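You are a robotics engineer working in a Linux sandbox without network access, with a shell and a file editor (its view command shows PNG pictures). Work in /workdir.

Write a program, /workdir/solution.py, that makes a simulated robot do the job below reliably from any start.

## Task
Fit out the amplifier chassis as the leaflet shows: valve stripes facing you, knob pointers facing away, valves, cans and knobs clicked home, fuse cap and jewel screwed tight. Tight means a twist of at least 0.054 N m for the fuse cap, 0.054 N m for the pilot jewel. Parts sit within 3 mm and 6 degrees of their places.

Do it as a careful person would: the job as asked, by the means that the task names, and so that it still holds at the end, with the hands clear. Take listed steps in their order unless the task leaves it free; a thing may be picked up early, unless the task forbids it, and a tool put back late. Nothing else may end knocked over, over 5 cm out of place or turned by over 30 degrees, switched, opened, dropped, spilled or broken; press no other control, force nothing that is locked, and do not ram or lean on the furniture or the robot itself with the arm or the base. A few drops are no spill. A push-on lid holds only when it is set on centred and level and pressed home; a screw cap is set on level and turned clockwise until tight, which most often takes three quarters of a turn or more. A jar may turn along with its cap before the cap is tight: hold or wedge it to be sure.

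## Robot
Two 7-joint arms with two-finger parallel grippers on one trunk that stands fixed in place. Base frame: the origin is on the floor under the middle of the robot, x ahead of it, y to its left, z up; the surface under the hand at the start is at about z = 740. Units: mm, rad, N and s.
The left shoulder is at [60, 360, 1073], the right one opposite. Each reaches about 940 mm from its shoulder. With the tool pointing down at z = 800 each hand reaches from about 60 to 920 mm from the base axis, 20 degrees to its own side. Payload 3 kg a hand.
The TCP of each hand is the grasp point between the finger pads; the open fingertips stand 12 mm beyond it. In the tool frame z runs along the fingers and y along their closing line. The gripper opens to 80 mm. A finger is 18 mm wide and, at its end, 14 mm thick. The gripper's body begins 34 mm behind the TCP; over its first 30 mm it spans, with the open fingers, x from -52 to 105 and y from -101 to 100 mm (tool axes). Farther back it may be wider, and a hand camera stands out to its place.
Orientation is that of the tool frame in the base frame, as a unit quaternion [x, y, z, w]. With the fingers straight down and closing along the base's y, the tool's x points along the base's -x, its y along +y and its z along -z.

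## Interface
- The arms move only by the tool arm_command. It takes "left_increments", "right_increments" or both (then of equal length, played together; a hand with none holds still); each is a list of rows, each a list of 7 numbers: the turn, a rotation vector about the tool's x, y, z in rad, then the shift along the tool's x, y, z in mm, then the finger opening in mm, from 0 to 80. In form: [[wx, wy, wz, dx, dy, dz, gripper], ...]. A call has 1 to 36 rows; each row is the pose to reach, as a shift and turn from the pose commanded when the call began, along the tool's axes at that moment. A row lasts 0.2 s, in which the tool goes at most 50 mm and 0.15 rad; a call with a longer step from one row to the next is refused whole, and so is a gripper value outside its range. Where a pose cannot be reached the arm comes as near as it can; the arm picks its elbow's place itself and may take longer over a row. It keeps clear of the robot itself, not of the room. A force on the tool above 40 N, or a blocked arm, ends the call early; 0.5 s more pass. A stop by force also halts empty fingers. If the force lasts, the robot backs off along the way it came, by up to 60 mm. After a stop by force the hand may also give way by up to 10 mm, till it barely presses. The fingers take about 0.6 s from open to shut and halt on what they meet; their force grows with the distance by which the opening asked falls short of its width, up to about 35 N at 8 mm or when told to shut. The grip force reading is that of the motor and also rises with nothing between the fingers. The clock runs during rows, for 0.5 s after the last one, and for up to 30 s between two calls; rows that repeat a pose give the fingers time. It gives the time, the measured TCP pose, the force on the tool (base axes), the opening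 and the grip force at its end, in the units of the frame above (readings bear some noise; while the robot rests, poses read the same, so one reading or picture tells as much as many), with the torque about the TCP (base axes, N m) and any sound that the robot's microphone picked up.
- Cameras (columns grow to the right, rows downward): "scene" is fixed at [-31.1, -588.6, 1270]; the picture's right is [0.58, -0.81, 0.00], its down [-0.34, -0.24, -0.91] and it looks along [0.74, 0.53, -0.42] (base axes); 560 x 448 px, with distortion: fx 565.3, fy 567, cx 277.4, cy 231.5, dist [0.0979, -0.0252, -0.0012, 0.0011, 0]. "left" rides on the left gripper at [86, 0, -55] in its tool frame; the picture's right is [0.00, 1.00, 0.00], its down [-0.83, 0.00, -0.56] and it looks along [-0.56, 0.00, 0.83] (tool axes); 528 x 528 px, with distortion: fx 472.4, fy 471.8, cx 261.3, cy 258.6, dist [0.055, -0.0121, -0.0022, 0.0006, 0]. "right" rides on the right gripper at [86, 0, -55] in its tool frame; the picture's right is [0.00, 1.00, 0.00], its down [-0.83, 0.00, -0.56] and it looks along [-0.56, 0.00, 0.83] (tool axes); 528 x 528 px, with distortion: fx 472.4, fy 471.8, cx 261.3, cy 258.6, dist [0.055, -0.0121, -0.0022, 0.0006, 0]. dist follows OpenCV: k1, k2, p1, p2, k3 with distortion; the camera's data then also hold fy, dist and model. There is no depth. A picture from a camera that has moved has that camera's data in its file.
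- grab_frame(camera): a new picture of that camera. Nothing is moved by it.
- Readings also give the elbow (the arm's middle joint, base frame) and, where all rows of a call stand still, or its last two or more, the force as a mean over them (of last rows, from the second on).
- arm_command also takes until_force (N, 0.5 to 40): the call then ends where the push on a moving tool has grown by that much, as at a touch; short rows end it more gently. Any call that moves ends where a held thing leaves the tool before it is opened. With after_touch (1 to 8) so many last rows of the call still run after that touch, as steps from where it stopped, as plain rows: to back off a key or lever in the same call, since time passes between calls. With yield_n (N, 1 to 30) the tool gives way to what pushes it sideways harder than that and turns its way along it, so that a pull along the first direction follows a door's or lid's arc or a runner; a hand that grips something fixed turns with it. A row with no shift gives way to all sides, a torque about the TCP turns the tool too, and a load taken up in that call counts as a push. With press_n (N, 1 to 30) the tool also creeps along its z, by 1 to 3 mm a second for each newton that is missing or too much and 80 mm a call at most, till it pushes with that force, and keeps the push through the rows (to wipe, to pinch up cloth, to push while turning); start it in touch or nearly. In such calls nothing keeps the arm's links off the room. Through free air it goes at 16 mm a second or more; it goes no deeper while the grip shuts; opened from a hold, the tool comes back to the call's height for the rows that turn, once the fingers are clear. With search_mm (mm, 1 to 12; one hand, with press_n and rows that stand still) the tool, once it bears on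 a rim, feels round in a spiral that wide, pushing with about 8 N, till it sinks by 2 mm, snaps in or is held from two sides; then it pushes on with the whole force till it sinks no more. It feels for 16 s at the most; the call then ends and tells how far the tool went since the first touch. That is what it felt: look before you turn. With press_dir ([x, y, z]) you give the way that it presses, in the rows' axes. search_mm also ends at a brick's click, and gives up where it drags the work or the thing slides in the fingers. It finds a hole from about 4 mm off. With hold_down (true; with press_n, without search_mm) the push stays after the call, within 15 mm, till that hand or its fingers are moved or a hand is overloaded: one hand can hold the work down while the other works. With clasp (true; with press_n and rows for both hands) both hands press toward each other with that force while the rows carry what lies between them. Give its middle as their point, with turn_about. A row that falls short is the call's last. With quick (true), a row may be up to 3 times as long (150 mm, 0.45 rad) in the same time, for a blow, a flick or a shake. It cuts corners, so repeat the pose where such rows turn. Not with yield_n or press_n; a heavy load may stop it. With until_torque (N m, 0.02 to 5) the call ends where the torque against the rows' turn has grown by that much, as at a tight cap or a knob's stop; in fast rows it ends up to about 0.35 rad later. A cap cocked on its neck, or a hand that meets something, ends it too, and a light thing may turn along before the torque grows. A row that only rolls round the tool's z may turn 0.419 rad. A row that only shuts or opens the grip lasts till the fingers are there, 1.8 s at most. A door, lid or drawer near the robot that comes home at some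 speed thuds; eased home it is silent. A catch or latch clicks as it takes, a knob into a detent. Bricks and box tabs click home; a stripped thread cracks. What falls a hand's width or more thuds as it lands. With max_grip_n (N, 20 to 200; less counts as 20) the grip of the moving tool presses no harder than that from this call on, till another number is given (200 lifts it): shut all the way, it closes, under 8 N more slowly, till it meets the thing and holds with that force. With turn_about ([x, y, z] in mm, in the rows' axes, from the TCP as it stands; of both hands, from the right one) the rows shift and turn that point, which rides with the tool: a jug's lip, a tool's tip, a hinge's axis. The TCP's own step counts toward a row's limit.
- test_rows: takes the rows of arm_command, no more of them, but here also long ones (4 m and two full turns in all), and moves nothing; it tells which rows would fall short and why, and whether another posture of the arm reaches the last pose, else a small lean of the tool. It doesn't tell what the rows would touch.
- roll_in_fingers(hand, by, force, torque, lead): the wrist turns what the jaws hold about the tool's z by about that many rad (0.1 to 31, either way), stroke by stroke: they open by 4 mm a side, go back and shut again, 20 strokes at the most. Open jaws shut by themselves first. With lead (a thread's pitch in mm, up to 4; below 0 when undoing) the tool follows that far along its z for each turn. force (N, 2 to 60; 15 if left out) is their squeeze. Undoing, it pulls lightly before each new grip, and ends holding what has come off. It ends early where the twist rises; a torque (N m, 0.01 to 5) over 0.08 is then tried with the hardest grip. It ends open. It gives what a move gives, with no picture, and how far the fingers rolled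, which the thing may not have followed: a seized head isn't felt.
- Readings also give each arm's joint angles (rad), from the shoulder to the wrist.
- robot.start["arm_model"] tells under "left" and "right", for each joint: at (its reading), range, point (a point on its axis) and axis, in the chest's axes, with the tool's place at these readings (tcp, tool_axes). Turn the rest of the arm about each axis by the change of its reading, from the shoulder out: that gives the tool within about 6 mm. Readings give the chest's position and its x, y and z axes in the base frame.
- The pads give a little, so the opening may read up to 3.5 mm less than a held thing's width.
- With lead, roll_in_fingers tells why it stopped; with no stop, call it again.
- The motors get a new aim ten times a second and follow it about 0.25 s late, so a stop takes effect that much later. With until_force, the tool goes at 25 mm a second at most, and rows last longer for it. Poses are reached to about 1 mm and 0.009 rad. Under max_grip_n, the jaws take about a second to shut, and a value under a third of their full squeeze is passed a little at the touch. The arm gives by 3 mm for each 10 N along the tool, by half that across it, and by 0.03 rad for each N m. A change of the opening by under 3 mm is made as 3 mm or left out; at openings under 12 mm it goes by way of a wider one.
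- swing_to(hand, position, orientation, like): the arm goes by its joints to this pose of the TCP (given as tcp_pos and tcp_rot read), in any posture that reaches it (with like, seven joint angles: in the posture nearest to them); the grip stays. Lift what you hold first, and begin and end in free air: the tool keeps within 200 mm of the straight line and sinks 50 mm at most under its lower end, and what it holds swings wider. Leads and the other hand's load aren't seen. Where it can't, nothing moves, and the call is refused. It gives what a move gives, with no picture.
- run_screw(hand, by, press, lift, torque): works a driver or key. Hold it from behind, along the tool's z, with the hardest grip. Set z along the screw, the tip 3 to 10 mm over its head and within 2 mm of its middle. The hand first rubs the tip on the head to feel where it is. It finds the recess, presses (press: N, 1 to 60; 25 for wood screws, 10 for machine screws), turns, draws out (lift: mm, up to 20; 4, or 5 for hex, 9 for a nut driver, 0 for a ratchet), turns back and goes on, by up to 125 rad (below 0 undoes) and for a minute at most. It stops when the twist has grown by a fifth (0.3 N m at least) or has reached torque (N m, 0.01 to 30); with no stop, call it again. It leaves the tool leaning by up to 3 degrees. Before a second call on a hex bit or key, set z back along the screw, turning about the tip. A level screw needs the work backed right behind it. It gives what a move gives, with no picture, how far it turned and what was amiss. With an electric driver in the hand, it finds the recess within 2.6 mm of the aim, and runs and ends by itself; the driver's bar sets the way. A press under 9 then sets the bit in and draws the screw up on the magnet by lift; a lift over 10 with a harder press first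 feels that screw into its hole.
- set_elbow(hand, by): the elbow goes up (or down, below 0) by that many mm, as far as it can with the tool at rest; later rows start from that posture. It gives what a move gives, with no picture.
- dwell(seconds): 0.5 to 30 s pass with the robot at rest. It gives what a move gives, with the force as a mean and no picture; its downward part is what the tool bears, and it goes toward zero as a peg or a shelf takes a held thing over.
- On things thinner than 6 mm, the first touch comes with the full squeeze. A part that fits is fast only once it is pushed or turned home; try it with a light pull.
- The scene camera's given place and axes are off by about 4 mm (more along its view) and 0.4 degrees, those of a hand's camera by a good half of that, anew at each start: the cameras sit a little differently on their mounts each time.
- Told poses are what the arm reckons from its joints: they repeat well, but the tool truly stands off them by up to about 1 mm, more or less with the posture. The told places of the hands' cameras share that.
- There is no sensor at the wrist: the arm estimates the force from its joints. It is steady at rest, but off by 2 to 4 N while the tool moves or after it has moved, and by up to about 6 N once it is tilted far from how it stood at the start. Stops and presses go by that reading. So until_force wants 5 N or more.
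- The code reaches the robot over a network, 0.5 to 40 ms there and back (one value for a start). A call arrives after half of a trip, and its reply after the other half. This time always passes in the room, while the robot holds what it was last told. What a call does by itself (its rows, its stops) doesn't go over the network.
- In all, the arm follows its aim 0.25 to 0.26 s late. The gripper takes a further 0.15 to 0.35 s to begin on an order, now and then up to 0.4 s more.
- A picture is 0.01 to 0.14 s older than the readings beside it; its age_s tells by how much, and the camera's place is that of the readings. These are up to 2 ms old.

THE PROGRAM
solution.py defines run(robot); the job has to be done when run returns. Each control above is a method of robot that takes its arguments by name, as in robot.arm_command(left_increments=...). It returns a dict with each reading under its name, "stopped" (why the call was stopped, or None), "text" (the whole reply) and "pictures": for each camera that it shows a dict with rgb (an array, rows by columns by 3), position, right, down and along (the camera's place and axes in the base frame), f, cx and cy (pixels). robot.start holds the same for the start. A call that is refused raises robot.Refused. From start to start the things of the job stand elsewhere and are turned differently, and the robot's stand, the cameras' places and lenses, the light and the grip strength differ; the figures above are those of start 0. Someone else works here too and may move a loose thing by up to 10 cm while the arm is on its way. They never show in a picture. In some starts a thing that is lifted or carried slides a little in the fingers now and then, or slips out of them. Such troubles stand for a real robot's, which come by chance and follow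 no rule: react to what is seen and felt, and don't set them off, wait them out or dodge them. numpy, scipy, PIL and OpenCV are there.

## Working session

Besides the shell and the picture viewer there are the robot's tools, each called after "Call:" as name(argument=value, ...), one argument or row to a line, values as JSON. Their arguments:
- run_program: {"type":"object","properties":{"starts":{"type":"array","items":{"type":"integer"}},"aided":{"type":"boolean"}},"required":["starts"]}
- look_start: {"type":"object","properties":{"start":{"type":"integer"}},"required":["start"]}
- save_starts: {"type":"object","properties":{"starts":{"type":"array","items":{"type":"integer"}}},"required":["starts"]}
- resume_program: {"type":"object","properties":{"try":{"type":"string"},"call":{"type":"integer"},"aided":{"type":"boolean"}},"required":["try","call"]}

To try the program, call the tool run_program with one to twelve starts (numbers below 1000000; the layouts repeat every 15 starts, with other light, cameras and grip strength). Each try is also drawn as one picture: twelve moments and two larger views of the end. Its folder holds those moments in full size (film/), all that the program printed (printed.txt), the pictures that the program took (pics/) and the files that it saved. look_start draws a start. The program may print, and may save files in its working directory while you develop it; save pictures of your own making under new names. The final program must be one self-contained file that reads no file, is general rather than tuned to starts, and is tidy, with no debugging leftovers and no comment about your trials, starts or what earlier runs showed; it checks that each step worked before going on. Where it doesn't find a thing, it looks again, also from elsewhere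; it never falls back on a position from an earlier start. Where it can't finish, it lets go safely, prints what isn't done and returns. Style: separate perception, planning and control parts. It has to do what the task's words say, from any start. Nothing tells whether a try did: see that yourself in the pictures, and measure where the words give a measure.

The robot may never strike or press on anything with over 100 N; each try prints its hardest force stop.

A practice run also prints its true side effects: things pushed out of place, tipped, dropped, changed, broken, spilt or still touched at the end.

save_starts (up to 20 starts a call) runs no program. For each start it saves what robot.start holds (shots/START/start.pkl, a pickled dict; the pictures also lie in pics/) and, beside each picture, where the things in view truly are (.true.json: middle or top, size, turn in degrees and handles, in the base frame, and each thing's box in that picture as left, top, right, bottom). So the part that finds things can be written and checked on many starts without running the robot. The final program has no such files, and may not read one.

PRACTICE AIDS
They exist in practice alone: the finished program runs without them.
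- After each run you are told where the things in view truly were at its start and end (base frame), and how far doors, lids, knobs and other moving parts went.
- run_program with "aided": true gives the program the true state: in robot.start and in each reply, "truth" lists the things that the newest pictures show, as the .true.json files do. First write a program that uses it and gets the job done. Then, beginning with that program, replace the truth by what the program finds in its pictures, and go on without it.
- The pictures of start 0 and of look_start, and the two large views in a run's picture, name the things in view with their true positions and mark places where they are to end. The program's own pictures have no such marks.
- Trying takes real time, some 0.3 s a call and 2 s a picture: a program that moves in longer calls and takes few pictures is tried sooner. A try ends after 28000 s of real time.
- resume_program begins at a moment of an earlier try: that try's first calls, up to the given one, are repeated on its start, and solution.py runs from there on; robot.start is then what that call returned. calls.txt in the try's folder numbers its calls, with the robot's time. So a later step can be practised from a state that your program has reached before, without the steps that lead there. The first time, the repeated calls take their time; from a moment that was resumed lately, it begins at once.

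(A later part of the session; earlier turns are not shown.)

```bash
cd /workdir && wc -l dev/src/*.py && cat dev/src/00_head.py dev/src/10_geometry.py dev/src/20_model.py
```

```text
    18 dev/src/00_head.py
   163 dev/src/10_geometry.py
   161 dev/src/20_model.py
   188 dev/src/30_view.py
   189 dev/src/32_fit.py
   291 dev/src/34_find.py
    89 dev/src/36_marks.py
    95 dev/src/38_scene.py
   233 dev/src/40_planning.py
   194 dev/src/42_grasps.py
   116 dev/src/44_moves.py
   107 dev/src/50_control.py
   141 dev/src/55_bench.py
   246 dev/src/60_skills.py
   101 dev/src/70_task.py
  2332 total
"""Fits out the valve amplifier chassis in the order of its leaflet.

The hand cameras are calibrated on the chassis, the loose parts are found by
fitting their shapes to the pictures, and each part is brought into a grip from
above (by passing it from hand to hand, or by standing it up) before it is
pressed or screwed home.  Lengths are in mm, angles in degrees unless they are
joint angles, and a pose is a 4 x 4 matrix; most functions also take stacks.
"""
import itertools
from dataclasses import dataclass, field
from functools import cache, cached_property

import cv2
import numpy as np
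from scipy import ndimage
from scipy.optimize import least_squares
from scipy.spatial.transform import Rotation


# =============================================================================
# Geometry
# =============================================================================

X, Y, Z = np.eye(3)


def length(vectors):
    return np.linalg.norm(vectors, axis=-1)


def unit(vectors):
    vectors = np.asarray(vectors, float)
    return vectors / np.maximum(length(vectors), 1e-9)[..., None]


def wrap(degrees):
    return (degrees + 180) % 360 - 180


def angle_between(a, b):
    return np.degrees(np.arccos(np.clip(np.sum(unit(a) * unit(b), -1), -1, 1)))


def grid(*values):
    """Every combination of the values, as one flat array for each argument."""
    return [g.ravel().astype(float) for g in np.meshgrid(*values, indexing="ij")]


def rotation(vectors):
    """Rotation matrices of rotation vectors (rad)."""
    vectors = np.array(vectors, float)
    return Rotation.from_rotvec(vectors.reshape(-1, 3)).as_matrix().reshape(vectors.shape + (3,))


def rotation_vector(poses):
    """Rotation vectors (rad) of poses or rotation matrices."""
    matrices = np.array(poses[..., :3, :3])
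    return Rotation.from_matrix(matrices.reshape(-1, 3, 3)).as_rotvec().reshape(matrices.shape[:-1])


def frame(axes, origin):
    axes, origin = np.asarray(axes, float), np.asarray(origin, float)
    pose = np.zeros(np.broadcast_shapes(axes.shape[:-2], origin.shape[:-1]) + (4, 4))
    pose[..., :3, :3], pose[..., :3, 3], pose[..., 3, 3] = axes, origin, 1
    return pose


def frame_along(z_axis, x_hint, origin):
    """The pose with this z axis whose x axis is nearest to the hint."""
    z_axis, x_hint = np.broadcast_arrays(unit(z_axis), x_hint)
    y_axis = unit(np.cross(z_axis, x_hint + np.array([1e-6, 2e-6, 0])))
    return frame(np.stack([np.cross(y_axis, z_axis), y_axis, z_axis], -1), origin)


def shift(x=0.0, y=0.0, z=0.0):
    return frame(np.eye(3), np.stack(np.broadcast_arrays(x, y, z), -1))


def turn(axis, degrees):
    return frame(rotation(np.radians(degrees)[..., None] * axis), np.zeros(3))


def nudge(six):
    """The pose of a shift (first three numbers) and a turn (last three, degrees)."""
    six = np.asarray(six, float)
    return frame(rotation(np.radians(six[..., 3:])), six[..., :3])


def inverse(pose):
    axes = np.swapaxes(pose[..., :3, :3], -1, -2)
    return frame(axes, -(axes @ pose[..., :3, 3:])[..., 0])


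def apply(pose, points):
    """Points (n x 3, or a single one) carried by a pose or by each of a stack."""
    points = np.asarray(points)
    if points.ndim == 1:
        return pose[..., :3, :3] @ points + pose[..., :3, 3]
    return points @ np.swapaxes(pose[..., :3, :3], -1, -2) + pose[..., None, :3, 3]


def origin(pose):
    return pose[..., :3, 3]


def axis(pose):
    return pose[..., :3, 2]


def heading(pose):
    return np.degrees(np.arctan2(pose[..., 1, 0], pose[..., 0, 0]))


def gap(a, b):
    """How far two poses lie apart: distance and angle."""
    step = inverse(a) @ b
    return length(origin(step)), np.degrees(length(rotation_vector(step)))


def blend(a, b, fractions):
    """Poses on the straight way from a to b."""
    step, fractions = inverse(a) @ b, np.asarray(fractions)[..., None]
    return a @ frame(rotation(fractions * rotation_vector(step)), fractions * origin(step))


class Solid:
    """A box, or a cylinder along its z axis, given by the pose of its middle and its half sizes."""

    def __init__(self, pose, half, cylinder=False):
        self.pose, self.half, self.cylinder = pose, np.array(half, float), cylinder
        self.back = inverse(pose)

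    @classmethod
    def box(cls, low, high):
        low, high = np.array(low, float), np.array(high, float)
        return cls(shift(*(low + high) / 2), abs(high - low) / 2)

    @classmethod
    def rod(cls, radius, bottom, top, x=0.0, y=0.0):
        return cls(shift(x, y, (bottom + top) / 2), (radius, radius, (top - bottom) / 2), True)

    def at(self, pose):
        return Solid(pose @ self.pose, self.half, self.cylinder)

    def distance(self, points):
        """Signed distance of points from the surface."""
        local = abs(points @ self.back[:3, :3].T + self.back[:3, 3])
        if self.cylinder:
            over = [np.hypot(local[..., 0], local[..., 1]) - self.half[0], local[..., 2] - self.half[2]]
        else:
            over = [local[..., i] - self.half[i] for i in range(3)]
        return np.sqrt(sum(np.maximum(o, 0) ** 2 for o in over)) + np.minimum(np.maximum.reduce(over), 0)

    def blocks(self, eye, points):
        """Which points the solid hides from an eye."""
        start = apply(self.back, eye)
        way = points @ self.back[:3, :3].T + self.back[:3, 3] - start + 1e-9
        enter, leave = np.zeros(way.shape[:-1]), np.ones(way.shape[:-1])
        for i in (2,) if self.cylinder else (0, 1, 2):
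            a, b = (-self.half[i] - start[i]) / way[..., i], (self.half[i] - start[i]) / way[..., i]
            enter, leave = np.maximum(enter, np.minimum(a, b)), np.minimum(leave, np.maximum(a, b))
        if self.cylinder:
            square = np.sum(way[..., :2] ** 2, -1)
            middle = -(way[..., :2] @ start[:2]) / square
            root = np.sqrt(np.maximum(middle ** 2 - (start[:2] @ start[:2] - self.half[0] ** 2) / square, 0))
            enter, leave = np.maximum(enter, middle - root), np.minimum(leave, middle + root)
        return enter < leave

    def surface(self, spacing):
        """Points spread over the surface."""
        ticks = [np.linspace(-h, h, int(np.ceil(2 * h / spacing)) + 1) for h in self.half]
        if self.cylinder:
            count = max(int(2 * np.pi * self.half[0] / spacing), 8)
            angles, heights = grid(np.arange(count) * 2 * np.pi / count, ticks[2])
            points = np.c_[self.half[0] * np.cos(angles), self.half[0] * np.sin(angles), heights]
            points = np.r_[points, [Z * self.half[2], -Z * self.half[2]]]
        else:
            points = np.stack(grid(*ticks), -1)
            points = points[np.any(abs(points) > self.half - 1e-6, axis=1)]
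        return apply(self.pose, points)


# =============================================================================
# The hand, the chassis and the parts
# =============================================================================

PAD_MIDDLE = 3.0        # along the tool's z, from the TCP
WIDE_OPEN = 80.0
FLIP = turn(X, 180)
CAMERA = frame_along((-0.562, 0, 0.827), Y, (86, 0, -55))
HAND_BODY = [
    Solid.box((-20, -102, -105), (20, 102, -34)),
    Solid.box((-52, -16, -76), (-30, 16, -40)),
    Solid(shift(93, 0, -63) @ turn(Y, -34), (13, 13, 13)),
    Solid(shift(53, 0, -79) @ turn(Y, -23), (32, 5, 5)),
    Solid.box((-24, -96, -150), (24, 96, -105)),
    Solid.rod(45, -260, -112),
]
HAND_POINTS = np.concatenate([s.surface(12 if i < 4 else 30) for i, s in enumerate(HAND_BODY)])


def fingers(opening):
    """The solids of both fingers, in the tool frame."""
    half = opening / 2
    steps = ((9, 0, 15, -7, 12), (10, 8, 21, -17, -7), (11, 6, 27, -34, -17))
    return [Solid.box((-x, side * (half + inner), top), (x, side * (half + outer), tip))
            for side in (-1, 1) for x, inner, outer, top, tip in steps]


# The chassis frame has its origin in the middle of the deck; x points away from the user, y to the left.
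MAT_LEVEL, TABLE_LEVEL = -53.0, -65.0
TABLE_HEIGHT = 740.0
SOCKET_TOP, DECK_PRINT = 14.0, -1.2
POWER_SOCKETS = [(62, 84), (62, 28), (62, -28), (62, -84)]
PREAMP_SOCKETS = [(-10, 140), (-10, 60)]
RECTIFIER_SOCKET = (-10, -56)
SOCKETS = POWER_SOCKETS + PREAMP_SOCKETS + [RECTIFIER_SOCKET]
SHAFTS = [(-72, 155), (-72, 97), (-72, 39), (-72, -19)]
FUSE_HOLDER, LAMP = (-10, -150), (-72, -150)
RINGS = [(114, 255), (42, 255), (-30, 255), (-102, 255), (42, 327), (-30, 327), (-102, 327)]
FUSE_STAND = (31, -245)
TABLE_EDGE = -203.0
TABLE = Solid.box((TABLE_EDGE, -1500, -110), (600, 1500, TABLE_LEVEL))
MAT = Solid.box((-172, -380, TABLE_LEVEL), (358, 380, MAT_LEVEL))
CHASSIS = [Solid.box((-102, -195, MAT_LEVEL), (98, 195, DECK_PRINT))] + [
    Solid.box((x0, side * y0, 0), (x1, side * y1, top))
    for side in (-1, 1) for x0, x1, y0, y1, top in ((46, 77, 123, 187, 65), (32, 92, 130, 180, 58))]
LEAFLET = Solid(shift(156, 0, MAT_LEVEL) @ turn(Y, 27) @ shift(40, 0, 150), (40, 209, 152))
STANDS = [Solid.rod(17.5, MAT_LEVEL, -37, *ring) for ring in RINGS] + [Solid.rod(8, MAT_LEVEL, -41, *FUSE_STAND)]
FITTINGS = ([Solid.rod(17, 0, SOCKET_TOP, *socket) for socket in SOCKETS]
            + [Solid.rod(3, 0, 14, *shaft) for shaft in SHAFTS]
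            + [Solid.rod(10, 0, 18, *FUSE_HOLDER), Solid.rod(10, 0, 16, *LAMP)])
FIXTURES = [TABLE, MAT, LEAFLET, *CHASSIS, *STANDS, *FITTINGS]
SUPPORTS = [TABLE, MAT, CHASSIS[0]]


def ground_level(points):
    """The height of the table, the mat or the deck under some points."""
    levels = [np.where(np.all(abs(points - origin(s.pose))[..., :2] < s.half[:2], -1), origin(s.pose)[2] + s.half[2], TABLE_LEVEL)
              for s in SUPPORTS]
    return np.max(levels, 0)


@dataclass(eq=False)
class Kind:
    """The shape of a part: turned round its z axis, with its bottom at the origin and its mark on +x."""
    name: str
    length: float
    width: float
    body: list          # solids that it takes up
    opaque: list        # solids that hide its own edges
    sides: list         # (radius, height, radius, height, weight) of the lines of its outline
    rims: list          # (radius, height, weight, style) of its circular edges
    paint: list         # (radius, lowest, highest, colour, radius of the outline, weight) of its coloured bands
    crown: float        # the height at which it is held from above
    waists: tuple       # the heights at which it may be held from the side
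    family: str = "small"

    def __post_init__(self):
        self.points = np.concatenate([solid.surface(6) for solid in self.body])
        self.middle = Z * self.length / 2
        self.profile = np.array([(s.half[0], origin(s.pose)[2] + height) for s in self.body
                                 for height in np.linspace(-s.half[2], s.half[2], int(s.half[2] / 2.5) + 2)])

    def lowest_line(self, poses):
        """Points along the underside of the part."""
        down = unit(axis(poses) * axis(poses)[..., 2:] - Z)
        return (origin(poses)[..., None, :] + self.profile[:, 1:] * axis(poses)[..., None, :]
                + self.profile[:, :1] * down[..., None, :])


STEP, BRIGHT_LINE, DARK_LINE = 0, 1, -1
BASE_RADIUS, BASE_BOTTOM, BASE_TOP = 15.82, 14.9, 33.6


def valve(name, size, glass, colour):
    shoulder, mica = size - 11.1, glass - 1.8
    return Kind(
        name, size, 2 * max(glass, BASE_RADIUS),
        body=[Solid.rod(10, 0, BASE_BOTTOM), Solid.rod(BASE_RADIUS, BASE_BOTTOM, BASE_TOP),
              Solid.rod(glass, BASE_TOP, size - 6), Solid.rod(glass - 5, size - 6, size)],
        opaque=[Solid.rod(BASE_RADIUS - 0.4, BASE_BOTTOM + 0.3, BASE_TOP - 0.3), Solid.rod(7, 45, size - 17),
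                Solid.rod(mica - 1, 45.5, 46.5), Solid.rod(mica - 1, size - 18, size - 17), Solid.rod(8, 3, BASE_BOTTOM),
                Solid.rod(glass - 2, shoulder + 0.5, size - 5), Solid.rod(glass - 0.4, shoulder + 0.2, shoulder + 1)],
        sides=[(BASE_RADIUS, BASE_BOTTOM, BASE_RADIUS, BASE_TOP, 2.0), (glass, 40, glass, shoulder, 0.4),
               (glass - 0.2, shoulder, glass - 3.4, size - 4.5, 0.4), (glass - 3.4, size - 4.5, 6, size - 1, 0.4)],
        rims=[(BASE_RADIUS, BASE_BOTTOM, 1.5, STEP), (BASE_RADIUS, BASE_TOP, 0.8, STEP), (glass, shoulder, 0.8, STEP),
              (mica, 46.5, 0.8, BRIGHT_LINE), (mica, size - 17.3, 0.8, BRIGHT_LINE)],
        paint=[(BASE_RADIUS, BASE_BOTTOM, BASE_TOP, colour, BASE_RADIUS, 2.0), (glass - 3, 46, size - 3, "grey", glass, 1.0),
               (6, 2, 11, "grey", 10, 0.0)],
        crown=size - (19 if size > 80 else 15), waists=(24, 18, 31, *np.arange(38.0, size - 10, 7)), family="valve")


def drum(name, size, radius, colour, crown, waists, chamfer=0.0, rims=(), family="small"):
    top = size - chamfer
    return Kind(name, size, 2 * radius, body=[Solid.rod(radius, 0, size)],
                opaque=[Solid.rod(radius - 0.3, 0.2, top - 0.2), Solid.rod(radius - chamfer - 0.3, 0.2, size - 0.2)],
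                sides=[(radius, 0, radius, top, 1.0)],
                rims=[(radius, 0, 1.0, STEP), (radius - 0.7 * chamfer, size, 1.0, STEP), *rims],
                paint=[(radius, 0, size, colour, radius, 1.0)], crown=crown, waists=waists, family=family)


POWER = valve("power valve", 106.0, 16.4, "dark")
RECTIFIER = valve("rectifier valve", 90.0, 16.4, "orange")
PREAMP = valve("preamp valve", 78.0, 14.35, "red")
CAN = drum("screening can", 84.6, 20.55, "grey", 68.0, (14, 7, 24, 34, 42.5, 51, 61, 71, 78), 0.3,
           [(20.55, 82.3, 0.8, DARK_LINE), (18.45, 0, 1.0, STEP), (6.8, 84.6, 1.5, STEP)], family="can")
KNOB = drum("pointer knob", 18.0, 11.15, "bright", 13.0, (9, 12, 6), 1.0, [(11.15, 14.0, 0.6, DARK_LINE)])
CAP = drum("fuse cap", 25.0, 10.15, "dark", 21.0, (12.5, 17), 0.8, [(10.15, 21.0, 0.6, DARK_LINE)])
FUSE = drum("mains fuse", 32.0, 3.0, "grey", 30.0, (16, 26), 0.0, [(3.0, 6.0, 2.0, STEP), (3.0, 26.0, 2.0, STEP)], family="fuse")
JEWEL = Kind("pilot jewel", 20.0, 19.7, body=[Solid.rod(9.9, 0, 12), Solid.rod(8, 12, 20)],
             opaque=[Solid.rod(9.5, 0.2, 11.6), Solid.rod(7, 11, 16), Solid.rod(3.6, 16, 19.8)],
             sides=[(9.85, 0, 9.85, 12, 1.0), (8.9, 12, 7.5, 16.3, 1.0), (7.5, 16.3, 3.8, 20, 1.0)],
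             rims=[(9.85, 0, 0.7, STEP), (8.9, 12, 1.0, STEP), (3.8, 20, 0.5, STEP)],
             paint=[(8, 12, 19, "red", 8.5, 1.0), (9.8, 0, 12, "grey", 9.8, 0.3)], crown=12.0, waists=(7, 10))
KINDS = [POWER, RECTIFIER, PREAMP, CAN, FUSE, JEWEL, CAP, KNOB]


MARKED = (POWER, RECTIFIER, PREAMP, KNOB)


@dataclass(eq=False)
class Seat:
    """Where a part is to end, and how it gets home: pushed with some force, or screwed."""
    kind: Kind
    pose: np.ndarray
    entry: float        # how far above its end the part first meets the chassis
    catch: float        # how far above its end it comes to rest, at most, once it has found its way in
    push: float = 0.0

    def __str__(self):
        return f"{self.kind.name} at ({origin(self.pose)[0]:.0f}, {origin(self.pose)[1]:.0f})"


FACING_USER = turn(Z, 180)
THREAD_PITCH = 1.5
SEATS = ([Seat(POWER, shift(x, y) @ FACING_USER, 14, 10, 25) for x, y in POWER_SOCKETS]
         + [Seat(RECTIFIER, shift(*RECTIFIER_SOCKET) @ FACING_USER, 14, 10, 25)]
         + [Seat(PREAMP, shift(x, y) @ FACING_USER, 14, 10, 25) for x, y in PREAMP_SOCKETS]
         + [Seat(CAN, shift(x, y), 78, 12, 25) for x, y in PREAMP_SOCKETS]
         + [Seat(FUSE, shift(*FUSE_HOLDER, -1), 19, 8, 8), Seat(JEWEL, shift(*LAMP, 3), 13, 6), Seat(CAP, shift(*FUSE_HOLDER, 10.5), 21, 6)]
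         + [Seat(KNOB, shift(x, y, 1), 13, 10, 22) for x, y in SHAFTS])
```

```bash
cd /workdir && cat dev/src/50_control.py dev/src/55_bench.py
```

```text
# =============================================================================
# Control: one arm
# =============================================================================

class Trouble(Exception):
    """A step did not work out."""


class Lost(Trouble):
    """A part is not where it was thought to be."""


class Arm:
    """One arm with its gripper and camera."""

    MOST_ROWS = 36
    GIVE = 0.32         # mm by which the arm gives way to each newton along the tool

    def __init__(self, robot, side):
        self.robot, self.side, self.reading = robot, side, robot.start
        self.base, self.jaws, self.mount, self.mat_tone = np.eye(4), WIDE_OPEN, CAMERA, None
        self.chain, self.part, self.sounds = None, None, []
        self.reckon_from(np.eye(4))

    def reckon_from(self, place):
        """Makes this pose the origin of all poses that the arm takes and tells."""
        start = self.robot.start
        self.base = inverse(place) @ self.base
        chest = frame(np.array(start["chest axes"], float).T, start["chest position"])
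        self.chain = Chain(start["arm_model"][self.side], self.base @ chest)

    def read(self, name):
        return np.array(self.reading[f"{self.side}_{name}"], float)

    @property
    def pose(self):
        return self.base @ frame(Rotation.from_quat(self.read("tcp_rot")).as_matrix(), self.read("tcp_pos"))

    @property
    def joints(self):
        return self.read("joint angles")

    @property
    def opening(self):
        return float(self.read("opening"))

    @property
    def force(self):
        return self.base[:3, :3] @ self.read("force")

    def command(self, poses, **options):
        """Sends one row for each pose; tells whether all of them ran."""
        for first in range(0, len(poses), self.MOST_ROWS):
            chunk = poses[first:first + self.MOST_ROWS]
            steps = inverse(self.pose) @ chunk
            rows = np.c_[rotation_vector(steps), origin(steps), np.full(len(chunk), self.jaws)]
            self.reading = self.robot.arm_command(**{f"{self.side}_increments": rows.tolist()}, **options)
            self.sounds += [line for line in self.reading["text"].splitlines() if line.startswith("heard")]
            if self.part and not self.jaws and self.opening < 2.5:
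                kind, self.part = self.part.kind, None
                raise Lost(f"the {kind.name} left the {self.side} hand")
            distance, angle = gap(chunk[-1], self.pose)
            if self.reading["stopped"] or distance > 12 or angle > 4:
                return False
        return True

    def follow(self, path, speed=40.0, turn_speed=7.0, **options):
        return self.command(paced(path, speed, turn_speed), **options)

    def move(self, goal, speed=40.0, turn_speed=7.0, **options):
        return self.follow(np.array([self.pose, goal]), speed, turn_speed, **options)

    def reach(self, goal, speed=15.0, within=0.25):
        """Moves to a pose in free air, and trims what is left over."""
        for _ in range(3):
            distance, angle = gap(self.pose, goal)
            if (distance < within and angle < within) or not self.move(goal, speed, 5.0):
                break
        return gap(self.pose, goal)[0] < 2.5

    def feel(self, goal, force, speed=5.0):
        """Moves towards a pose until something is in the way, and tells how far short of it that was."""
        for _ in range(4):
            before = gap(self.pose, goal)[0]
            if self.move(goal, speed, until_force=force) or before - gap(self.pose, goal)[0] < 1.0:
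                break
        return gap(self.pose, goal)[0]

    def stay(self, rows=1, **options):
        return self.command(np.array([self.pose] * rows), **options)

    def set_jaws(self, opening, **options):
        self.jaws = float(min(opening, WIDE_OPEN))
        self.stay(**options)

    def press(self, force, rows=8, **options):
        """Pushes straight down, then takes the load off again; tells how low the tool got."""
        free = self.force[2]
        self.stay(rows, press_n=force, press_dir=(-self.pose[2, :3]).tolist(), **options)
        lowest = self.pose
        self.move(shift(z=self.GIVE * np.clip(self.force[2] - min(free, 2) - 2, 0, force + 4)) @ self.pose, 5)
        return lowest

    def picture(self):
        return self.robot.grab_frame(camera=self.side)["pictures"][self.side]


# =============================================================================
# Control: moving about the bench and looking at it
# =============================================================================

class Bench:
    """Both arms, and what they know of the things in front of them."""

    PARKS = {"left": shift(380, 560, 1050) @ turn(Y, 180), "right": shift(380, -480, 1050) @ turn(Y, 180)}
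    UNEXPLORED = [Solid.box((200, -2000, 0), (2000, 2000, 900)), Solid.box((640, -2000, 0), (2000, 2000, 1030))]
    OVERVIEWS = [(610, 60), (520, -80), (520, 200), (700, 200), (700, -80)]
    SURVEY = {"right": [(-150, -90), (-110, -310), (0, -340), (110, -310)],
              "left": [(-150, 110), (-110, 350), (10, 380), (120, 320)]}

    def __init__(self, robot):
        self.arms = [Arm(robot, side) for side in ("right", "left")]
        self.scene = None

    def other(self, arm):
        return self.arms[arm is self.arms[0]]

    def obstacles(self, arm, *without):
        return (self.scene.obstacles(*without) if self.scene else self.UNEXPLORED) + arm_solids(self.other(arm))

    def travel(self, arm, goals, costs=0.0, obstacles=None):
        """Takes a hand to the best of some poses to which there is a way."""
        obstacles = obstacles or self.obstacles(arm)
        goals = np.reshape(goals, (-1, 4, 4))
        for _ in range(3 if len(goals) else 0):
            joints, effort = postures(arm, goals, obstacles)
            effort = effort + costs
            ways = (plan_travel(arm, goals[i], joints[i], obstacles) for i in np.argsort(effort)[:min(np.isfinite(effort).sum(), 8)])
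            way = next(filter(None, ways), None)
            if way is None:
                break
            path, room = way
            room = ndimage.minimum_filter1d(room, 3)[1:]
            if arm.follow(path, np.clip(1.3 * room, 7, 40), np.clip(0.4 * room, 3, 7)):
                return
            print('travel short', arm.side, np.round(gap(path[-1], arm.pose)), np.round(arm.joints, 2).tolist())  #D
            if arm.reading["stopped"]:
                raise Trouble(f"the {arm.side} arm was stopped on its way")
        raise Trouble(f"the {arm.side} arm has no way to go")

    def park(self, arm):
        place = arm.base @ self.PARKS[arm.side]
        if gap(arm.pose, place)[0] > 70:
            yaws, rises = grid((0, -45, 45, -90, 90), (0, 60))
            self.travel(arm, shift(z=rises) @ place @ turn(Z, yaws), abs(yaws) / 60 + rises / 60)

    def view(self, arm):
        hands = [solid.at(arm.pose) for solid in fingers(arm.opening)]
        other = self.other(arm)
        hands += hand_solids(other.pose, other.opening) + link_solids(other.chain, other.joints)
        return View(arm.picture(), arm.pose, arm.mount, hands, CHASSIS if self.scene else (), arm.mat_tone)

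    def look(self, arm, target, distance, tilt=0.0, azimuth=180.0, roll=None, without=()):
        """A view of a target from about the wished side, in a list that is empty if the arm cannot get there."""
        goals, costs = plan_looks(arm, np.array(target, float), distance, tilt, azimuth, roll, self.obstacles(arm, *without))
        try:
            self.travel(arm, goals, costs)
        except Trouble:
            return []
        return [self.view(arm)]

    def find_chassis(self):
        """Makes the chassis the origin of all poses."""
        for arm, around in itertools.product(self.arms, self.OVERVIEWS):
            self.park(self.other(arm))
            for view in self.look(arm, (*around, TABLE_HEIGHT - TABLE_LEVEL), 450, 20, roll=0):
                chassis = find_chassis(view, around)
                if chassis is not None:
                    for each in self.arms:
                        each.reckon_from(chassis)
                    self.scene = Scene()
                    return
        raise Trouble("the chassis is nowhere to be seen")

    def calibrate(self, arm):
        """Measures where the arm's camera sits on its hand, and where the chassis stands for this arm."""
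        own = 1 if arm.side == "left" else -1
        angles = [(34, 180, 0), (34, 230, 50), (34, 130, -50), (8, 180, 0), (25, 180 - own * 90, -own * 90),
                  (12, 180 - own * 20, 180), (48, 180 - own * 20, -own * 20)]
        views = []
        for distance in (270, 320):
            for angle in angles:
                views += self.look(arm, (30, 20, SOCKET_TOP + 1), distance, *angle)
            found = calibrate(views, np.eye(4))
            if found:
                arm.mount = found[0]
                return arm.reckon_from(found[1])
        raise Trouble(f"the {arm.side} camera could not be calibrated")

    def survey_views(self, arm, tilt=0.0):
        self.park(self.other(arm))
        views = [view for spot in self.SURVEY[arm.side] for view in self.look(arm, (*spot, MAT_LEVEL + 1), 370, tilt)]
        if views and arm.mat_tone is None:
            arm.mat_tone = measure_mat_tone(views)
        for view in views:
            view.mat_tone = arm.mat_tone
        return views

    def explore(self):
        """Finds the chassis, calibrates both arms on it, and finds the parts."""
        self.find_chassis()
        views = []
        for arm in self.arms:
            self.park(self.other(arm))
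            self.calibrate(arm)
            views += self.survey_views(arm)
        self.scene.update(views, survey=True)

    def survey(self, tilt):
        self.scene.update([view for arm in self.arms for view in self.survey_views(arm, tilt)], survey=True)

    def inspect(self, arm, part):
        """Looks closely at a part from two sides, and returns it as it is then found."""
        self.park(self.other(arm))
        along = 90.0 if stands(part.pose) else heading(frame_along(Z, axis(part.pose), part.middle))
        side = along + (90 if part.kind.family == "valve" or stands(part.pose) else 0)
        distance = 140 + 0.4 * part.kind.length
        views = [view for azimuth in (side, side + 180) for view in self.look(arm, part.middle + 6 * Z, distance, 35, azimuth, without=[part])]
        if not views:
            raise Trouble(f"the {part.kind.name} cannot be looked at")
        found = [fresh for fresh in self.scene.update(views) if fresh.kind is part.kind]
        if not found:
            found = self.look_around(arm, part)
        nearest = min(found, key=lambda fresh: length(fresh.middle - part.middle))
        if length(nearest.middle - part.middle) > 25:
            raise Trouble(f"the {part.kind.name} has been moved")
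        nearest.read_mark(views)
        return nearest

    def look_around(self, arm, part):
        """Searches the surroundings of the place where a part was."""
        views = [view for azimuth in (130, 230) for view in self.look(arm, part.middle + 6 * Z, 320, 15, azimuth)]
        found = [fresh for fresh in self.scene.update(views) if fresh.kind is part.kind]
        if not found:
            raise Lost(f"the {part.kind.name} is not where it was")
        return found
```

```bash
cd /workdir && cat dev/src/60_skills.py dev/src/70_task.py
```

```text
# =============================================================================
# Control: handling parts
# =============================================================================

class Hands:
    """The moves by which a part gets from the bench to its seat."""

    FAINT = 0.13            # edges that agree less than this with a picture are not those of the part
    NUDGES = [(0, 0, 0), (1.3, 0, 0), (-1.3, 0, 0), (0, 1.2, 3), (0, -1.2, -3), (2.6, 0, -3), (-2.6, 0, 3)]
    TIGHT = 0.08            # N m

    def __init__(self, bench):
        self.bench, self.scene = bench, bench.scene

    def take(self, arm, part):
        """Shuts the jaws on a part."""
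        arm.set_jaws(0, max_grip_n=200)
        print('take', arm.side, part.kind.name, 'opening', arm.opening)  #D
        if not max(part.kind.width - 7, 2.5) < arm.opening < part.kind.width + 2.5:
            arm.set_jaws(max(arm.opening, part.kind.width) + 8)
            arm.move(arm.pose @ shift(z=-STANDOFF), 12)
            raise Trouble(f"the jaws did not shut on the {part.kind.name}")
        grip = inverse(arm.pose) @ part.pose
        station = apply(inverse(grip), Z * PAD_MIDDLE) * Z
        squared = frame_along(axis(grip) * [1, 0, 1], grip[:3, 0], apply(grip, station) * [1, 0, 1]) @ shift(*-station)
        arm.part, part.grip = part, squared

    def let_go(self, arm, play=PLAY):
        part, arm.part = arm.part, None
        part.pose, part.grip = arm.pose @ part.grip, None
        arm.set_jaws(part.kind.width + play)
        return part

    def check_grip(self, arm):
        """Measures with the hand's own camera how the part lies in the fingers."""
        part, view = arm.part, self.bench.view(arm)
        grip, agreement = fit_in_hand(part.kind, part.grip, view)
        if agreement < 2 * self.FAINT:
            about = shift(z=PAD_MIDDLE)
            slid = [about @ turn(Y, swing) @ inverse(about) @ part.grip @ shift(z=slide) for swing, slide in zip(*grid((-25, -12, 0, 12, 25), (-12, 0, 12)))]
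            other, better = max((fit_in_hand(part.kind, guess, view) for guess in slid), key=lambda fit: fit[1])
            grip, agreement = (other, better) if better > agreement + 0.06 else (grip, agreement)
        print('grip', arm.side, 'agree %.2f' % agreement, 'moved', apply(grip, part.kind.middle) - apply(part.grip, part.kind.middle), '%.1f deg' % angle_between(axis(grip), axis(part.grip)), GRIP(grip))  #D
        if agreement > self.FAINT:
            part.grip = grip
        part.pose = arm.pose @ part.grip
        part.read_mark([view])
        TRUTH(self.bench, part)  #D
        return view

    def pick_up(self, pick):
        arm, part = pick.arm, pick.part
        self.bench.park(self.bench.other(arm))
        arm.set_jaws(pick.opening)
        self.bench.travel(arm, part.pose @ pick.grasp @ shift(z=-STANDOFF))
        view = self.bench.view(arm)
        neighbours = [solid for other in self.scene.loose if other is not part for solid in other.solids()]
        pose, agreement = track(part.kind, part.pose, view, neighbours)
        colour = colour_score(part.kind, pose[None], [Colours(view)])[0][0]
        print('track agree %.2f colour %.2f' % (agreement, colour), 'moved', apply(pose, part.kind.middle) - part.middle)  #D
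        if agreement + 0.5 * colour < 0.25:
            raise Trouble(f"the {part.kind.name} has been moved")
        part.pose = pose
        goal = pose @ pick.grasp
        arm.reach(goal @ shift(z=-STANDOFF + 12), within=0.5)
        short = arm.feel(goal, 9)
        print('descent short %.1f' % short)  #D
        if short > 3.5:
            arm.move(goal @ shift(z=-STANDOFF), 12)
            raise Trouble(f"the fingers met something on their way to the {part.kind.name}")
        self.take(arm, part)
        self.scene.loose.remove(part)
        arm.follow(shift(z=np.array([0, 10, 70])) @ arm.pose, np.array([5, 15]))
        self.check_grip(arm)

    def drag(self, arm, start, end):
        """Presses the shut fingertips on a part and draws it over the ground."""
        self.bench.park(self.bench.other(arm))
        arm.set_jaws(0)
        self.bench.travel(arm, shift(z=22) @ start)
        arm.feel(shift(z=-8) @ start, 5, 4)
        down = (-arm.pose[2, :3]).tolist()
        arm.stay(3, press_n=5, press_dir=down)
        arm.move(shift(*origin(end) - origin(start)) @ arm.pose, 2, press_n=5, press_dir=down)
        arm.follow(shift(z=np.array([0, 4, 45])) @ arm.pose, np.array([1, 15]))

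    def set_down(self, arm, effort=None):
        """Leaves the held part in the open, where it can be picked up in a better grasp."""
        self.bench.park(self.bench.other(arm))
        pose = plan_set_down(arm, self.bench.arms, self.scene.obstacles(), effort)
        if pose is None:
            raise Trouble(f"there is no room to set the {arm.part.kind.name} down")
        self.bench.travel(arm, shift(z=35) @ pose @ inverse(arm.part.grip))
        self.check_grip(arm)
        pose = frame(pose[:3, :3], origin(pose)) if stands(pose) else pose
        goal = pose @ turn(Z, heading(inverse(pose) @ arm.part.pose)) @ inverse(arm.part.grip)
        arm.reach(shift(z=20) @ goal, within=0.5)
        arm.feel(shift(z=-3) @ goal, 6, 3)
        self.scene.loose.append(self.let_go(arm))
        arm.move(arm.pose @ shift(z=-STANDOFF), 12)

    def meet(self, holder, guest, visits):
        """Brings the guest before the held part, for the first of the visits that can be made; returns that one."""
        opening = holder.part.kind.width + PLAY
        guest.set_jaws(opening)
        for visit in visits[:10]:
            meetings = plan_meetings(holder, guest, visit, STANDOFF, opening, self.scene.obstacles())
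            for hold, wait in itertools.islice(meetings, 3):
                try:
                    if max(gap(holder.pose, hold)) > 1:
                        if clearance(hold[None], moving_points(holder), arm_solids(guest), 60)[0] < 50 or gap(holder.pose, guest.pose)[0] < 200:
                            self.bench.park(guest)
                        self.bench.travel(holder, hold)
                    self.bench.travel(guest, wait)
                    return visit
                except Lost:
                    raise
                except Trouble as trouble:
                    print('meet:', trouble)  #D
                    continue
        raise Trouble(f"the hands cannot meet at the {holder.part.kind.name}")

    def hand_over(self, holder, routes):
        """Passes the part to the other hand, unless what that hand sees of it calls for another plan."""
        guest, part = self.bench.other(holder), holder.part
        visits, costs = routes.visits(guest, inverse(part.grip))
        print('visits', [(GRIP(inverse(v)), round(c, 1)) for v, c in zip(visits[:3], costs)])  #D
        visit = self.meet(holder, guest, visits)
        planned = part.grip
        self.check_grip(holder)
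        view = self.bench.view(guest)
        part.pose, agreement = track(part.kind, part.pose, view)
        print('guest', GRIP(inverse(visit)), 'agree %.2f' % agreement, 'moved', part.middle - apply(holder.pose @ part.grip, part.kind.middle))  #D
        part.read_mark([view])
        distance, angle = gap(planned @ shift(*part.kind.middle), part.grip @ shift(*part.kind.middle))
        if distance > 6 or angle > 9:
            return
        if share_part(part.kind, inverse(part.grip), visit[None])[0] < 2:
            return
        goal = part.pose @ visit
        guest.reach(goal @ shift(z=-STANDOFF + 10), within=0.5)
        if guest.feel(goal, 10) > 4:
            guest.move(goal @ shift(z=-STANDOFF), 12)
            raise Trouble(f"the {guest.side} hand met something on its way to the {part.kind.name}")
        self.take(guest, part)
        holder.part = None
        holder.set_jaws(part.kind.width + PLAY)
        holder.move(holder.pose @ shift(z=-STANDOFF), 12)
        guest.stay()
        self.bench.park(holder)
        self.check_grip(guest)

    def height(self, arm, seat, tool=None):
        """How far the held part stands above its seat."""
        return origin((arm.pose if tool is None else tool) @ arm.part.grip)[2] - origin(seat.pose)[2]

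    def aim(self, arm, seat):
        """Measures the grip anew above a seat, and returns the tool pose that puts the part on it."""
        view = self.check_grip(arm)
        fix = locate_camera(view, arm.part.solids() + self.scene.installed())  #D
        print('camera fix', None if fix is None else apply(fix, origin(seat.pose)) - origin(seat.pose))  #D
        if seat.kind in MARKED:
            goal = seat.pose @ inverse(arm.part.grip)
        else:
            goal = seat.pose @ turn(Z, heading(inverse(seat.pose) @ arm.part.pose)) @ inverse(arm.part.grip)
        room = hand_room(goal[None], seat.kind.width + 6, self.scene.around(seat))[0]
        if room < 0 or not is_final(seat.kind, inverse(arm.part.grip)[None])[0] or (seat.kind in MARKED and not arm.part.marked):
            arm.move(shift(z=40) @ arm.pose, 12)
            raise Trouble(f"the {seat.kind.name} has slid in the fingers")
        return goal

    def enter(self, arm, seat, tool):
        """Lowers the part until it rests in its seat, trying a little to each side if it does not go in."""
        self.bench.park(self.bench.other(arm))
        self.bench.travel(arm, shift(z=seat.entry + 12) @ tool)
        for x, y, yaw in self.NUDGES:
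            goal = seat.pose @ shift(x, y) @ turn(Z, yaw) @ inverse(seat.pose) @ self.aim(arm, seat)
            arm.reach(shift(z=seat.entry + 4) @ goal, 6)
            arm.feel(shift(z=-1.5) @ goal, 7, 3)
            print('touch at %.1f' % self.height(arm, seat), 'nudge', x, y, yaw, arm.force)  #D
            if seat.kind is FUSE and self.height(arm, seat) > seat.catch:
                arm.press(8, 4, search_mm=3)
            if self.height(arm, seat) < seat.catch:
                return
            arm.move(shift(z=seat.entry + 8 - self.height(arm, seat)) @ arm.pose, 6)
        raise Trouble(f"the {seat} does not go in")

    def push_home(self, arm, seat):
        arm.sounds.clear()
        for force in (seat.push, 30):
            lowest = arm.press(force)
            print('pressed to %.1f' % self.height(arm, seat, lowest), 'now %.1f' % self.height(arm, seat), arm.sounds, arm.force)  #D
            if arm.sounds or (seat.kind is FUSE and self.height(arm, seat) < 2):
                return
        arm.move(shift(z=seat.entry + 12 - self.height(arm, seat)) @ arm.pose, 6)
        raise Trouble(f"the {seat} did not click")

    def screw_home(self, arm, seat, stroke):
        """Turns the part clockwise, stroke by stroke, until it has twice held against the fingers' twist."""
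        part, held = arm.part, 0
        about = frame_along(Z, X, origin(arm.pose @ part.grip))
        start = inverse(about) @ arm.pose
        angles = np.linspace(0, -stroke, stroke // 10 + 1)
        arm.set_jaws(0, max_grip_n=24)
        for turned in range(0, 1440, stroke):
            sunk = np.minimum((turned - angles) / 360, 2) * THREAD_PITCH
            arc = about @ turn(Z, angles) @ shift(z=-sunk) @ start
            arm.follow(arc, turn_speed=10)
            twist = arm.read("wrist_torque")[2]
            arm.part = None
            arm.set_jaws(part.kind.width + 8)
            twist -= arm.read("wrist_torque")[2]
            print('stroke', turned + stroke, 'twist %.3f' % twist, arm.force, arm.sounds)  #D
            held = held + 1 if twist > self.TIGHT else 0
            if held >= 2 and turned >= 720:
                return
            arm.follow(about @ turn(Z, angles[::-1]) @ shift(z=-sunk[-1]) @ start, turn_speed=15)
            arm.set_jaws(0)
            arm.part = part
            if turned > 1000: break  #D
        arm.part = None  #D
        arm.set_jaws(part.kind.width + 8)  #D

    def install(self, arm, seat):
        """Puts the held part on its seat, makes it fast, and checks it with the hand clear."""
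        part, obstacles = arm.part, self.scene.around(seat)
        if seat.push:
            self.enter(arm, seat, seat_tools(arm, seat, part.grip, obstacles)[0][0])
            self.push_home(arm, seat)
            self.let_go(arm, 7)
        else:
            strokes = plan_strokes(arm, seat, obstacles)
            if strokes is None:
                raise Trouble(f"the {arm.side} hand has no room to screw the {seat}")
            self.enter(arm, seat, strokes[0])
            self.screw_home(arm, seat, strokes[1])
        arm.follow(shift(z=np.array([0, 20, 50])) @ arm.pose, np.array([6, 15]))
        view = self.bench.view(arm)
        part.grip = None
        part.pose, agreement = track(part.kind, seat.pose, view, self.scene.installed())
        part.read_mark([view])
        print('SEATED', seat, 'agree %.2f' % agreement, 'off', origin(inverse(seat.pose) @ part.pose), 'tilt %.1f yaw %.1f' % (angle_between(axis(part.pose), Z), heading(inverse(seat.pose) @ part.pose)))  #D
        TRUTH(self.bench, part)  #D
        self.scene.fitted[seat] = Part(part.kind, seat.pose)


# =============================================================================
# The job
# =============================================================================

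class Job:
    """Fits one part after the other, and gets over what goes wrong on the way."""

    MOST_STEPS = 24

    def __init__(self, bench):
        self.bench, self.scene, self.hands = bench, bench.scene, Hands(bench)
        self.failed_grasps, self.surveys = [], 0

    @property
    def holder(self):
        return next((arm for arm in self.bench.arms if arm.part), None)

    def plan_pick(self, part, routes):
        return plan_pick(self.bench.arms, part, self.scene.obstacles(part), routes.effort, self.failed_grasps)

    def fetch(self, routes):
        """Picks up the handiest part for a seat, or drags one to where that can be done."""
        parts = [part for part in self.scene.loose if part.kind is routes.kind]
        if not parts:
            self.surveys += 1
            return self.bench.survey(15 * (self.surveys % 3))
        picks = [pick for pick in (self.plan_pick(part, routes) for part in parts) if pick]
        pick = min(picks, key=lambda pick: pick.cost, default=None)
        part = pick.part if pick else parts[0]
        arm = pick.arm if pick else min(self.bench.arms, key=lambda arm: length(arm.chain.points[0] - part.middle))
        part = self.bench.inspect(arm, part)
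        TRUTH(self.bench, part)  #D
        pick = self.plan_pick(part, routes)
        print('PICK', pick and (pick.arm.side, GRIP(inverse(pick.grasp)), pick.opening, 'cost %.1f effort %.1f' % (pick.cost, pick.effort)))  #D
        if pick is None or pick.cost - 1.2 * pick.effort > 9:
            drag = plan_drag(self.bench.arms, part, self.scene.obstacles(part))
            print('DRAG', drag and (drag[0].side, origin(drag[1]), origin(drag[2])))  #D
            if drag:
                self.hands.drag(*drag)
                part.pose = shift(*0.7 * (origin(drag[2]) - origin(drag[1]))) @ part.pose
                return
        if pick is None:
            raise Trouble(f"the {part.kind.name} cannot be got at")
        self.failed_grasps.append(part.pose @ pick.grasp)
        self.hands.pick_up(pick)
        self.failed_grasps.pop()

    def step(self, seat, routes):
        """Does what brings a part nearer to its seat."""
        arm = self.holder
        if arm is None:
            self.fetch(routes)
        elif (arm.part.marked or seat.kind not in MARKED) and fits(arm, seat, arm.part.grip, self.scene.around(seat)):
            self.hands.install(arm, seat)
        elif routes.by_hand:
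            self.hands.hand_over(arm, routes)
        else:
            self.hands.set_down(arm, routes.effort)

    def fit(self, seat):
        """Tells whether the seat got its part."""
        print('=====', seat)  #D
        routes = Routes(self.bench.arms, seat, self.scene.around(seat))
        for _ in range(self.MOST_STEPS):
            try:
                self.step(seat, routes)
            except Trouble as trouble:
                print(f"{seat}: {trouble}")
            if seat in self.scene.fitted:
                return True
        return False

    def finish(self):
        """Puts down what is still held, and takes both hands away."""
        for arm in self.bench.arms:
            try:
                if arm.part:
                    self.hands.set_down(arm)
                self.bench.park(arm)
            except Trouble as trouble:
                print(trouble)


def run(robot):
    bench = Bench(robot)
    try:
        bench.explore()
    except Trouble as trouble:
        print(f"Nothing was fitted: {trouble}.")
        return
    job = Job(bench)
    SHOW(bench)  #D
    for seat in SEATS:
        if not job.fit(seat):
            GIVE_UP(job, seat); continue  #D
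            break
    job.finish()
    missing = [str(seat) for seat in SEATS if seat not in bench.scene.fitted]
    print("Not done: " + ", ".join(missing) if missing else "All parts are fitted.")
```

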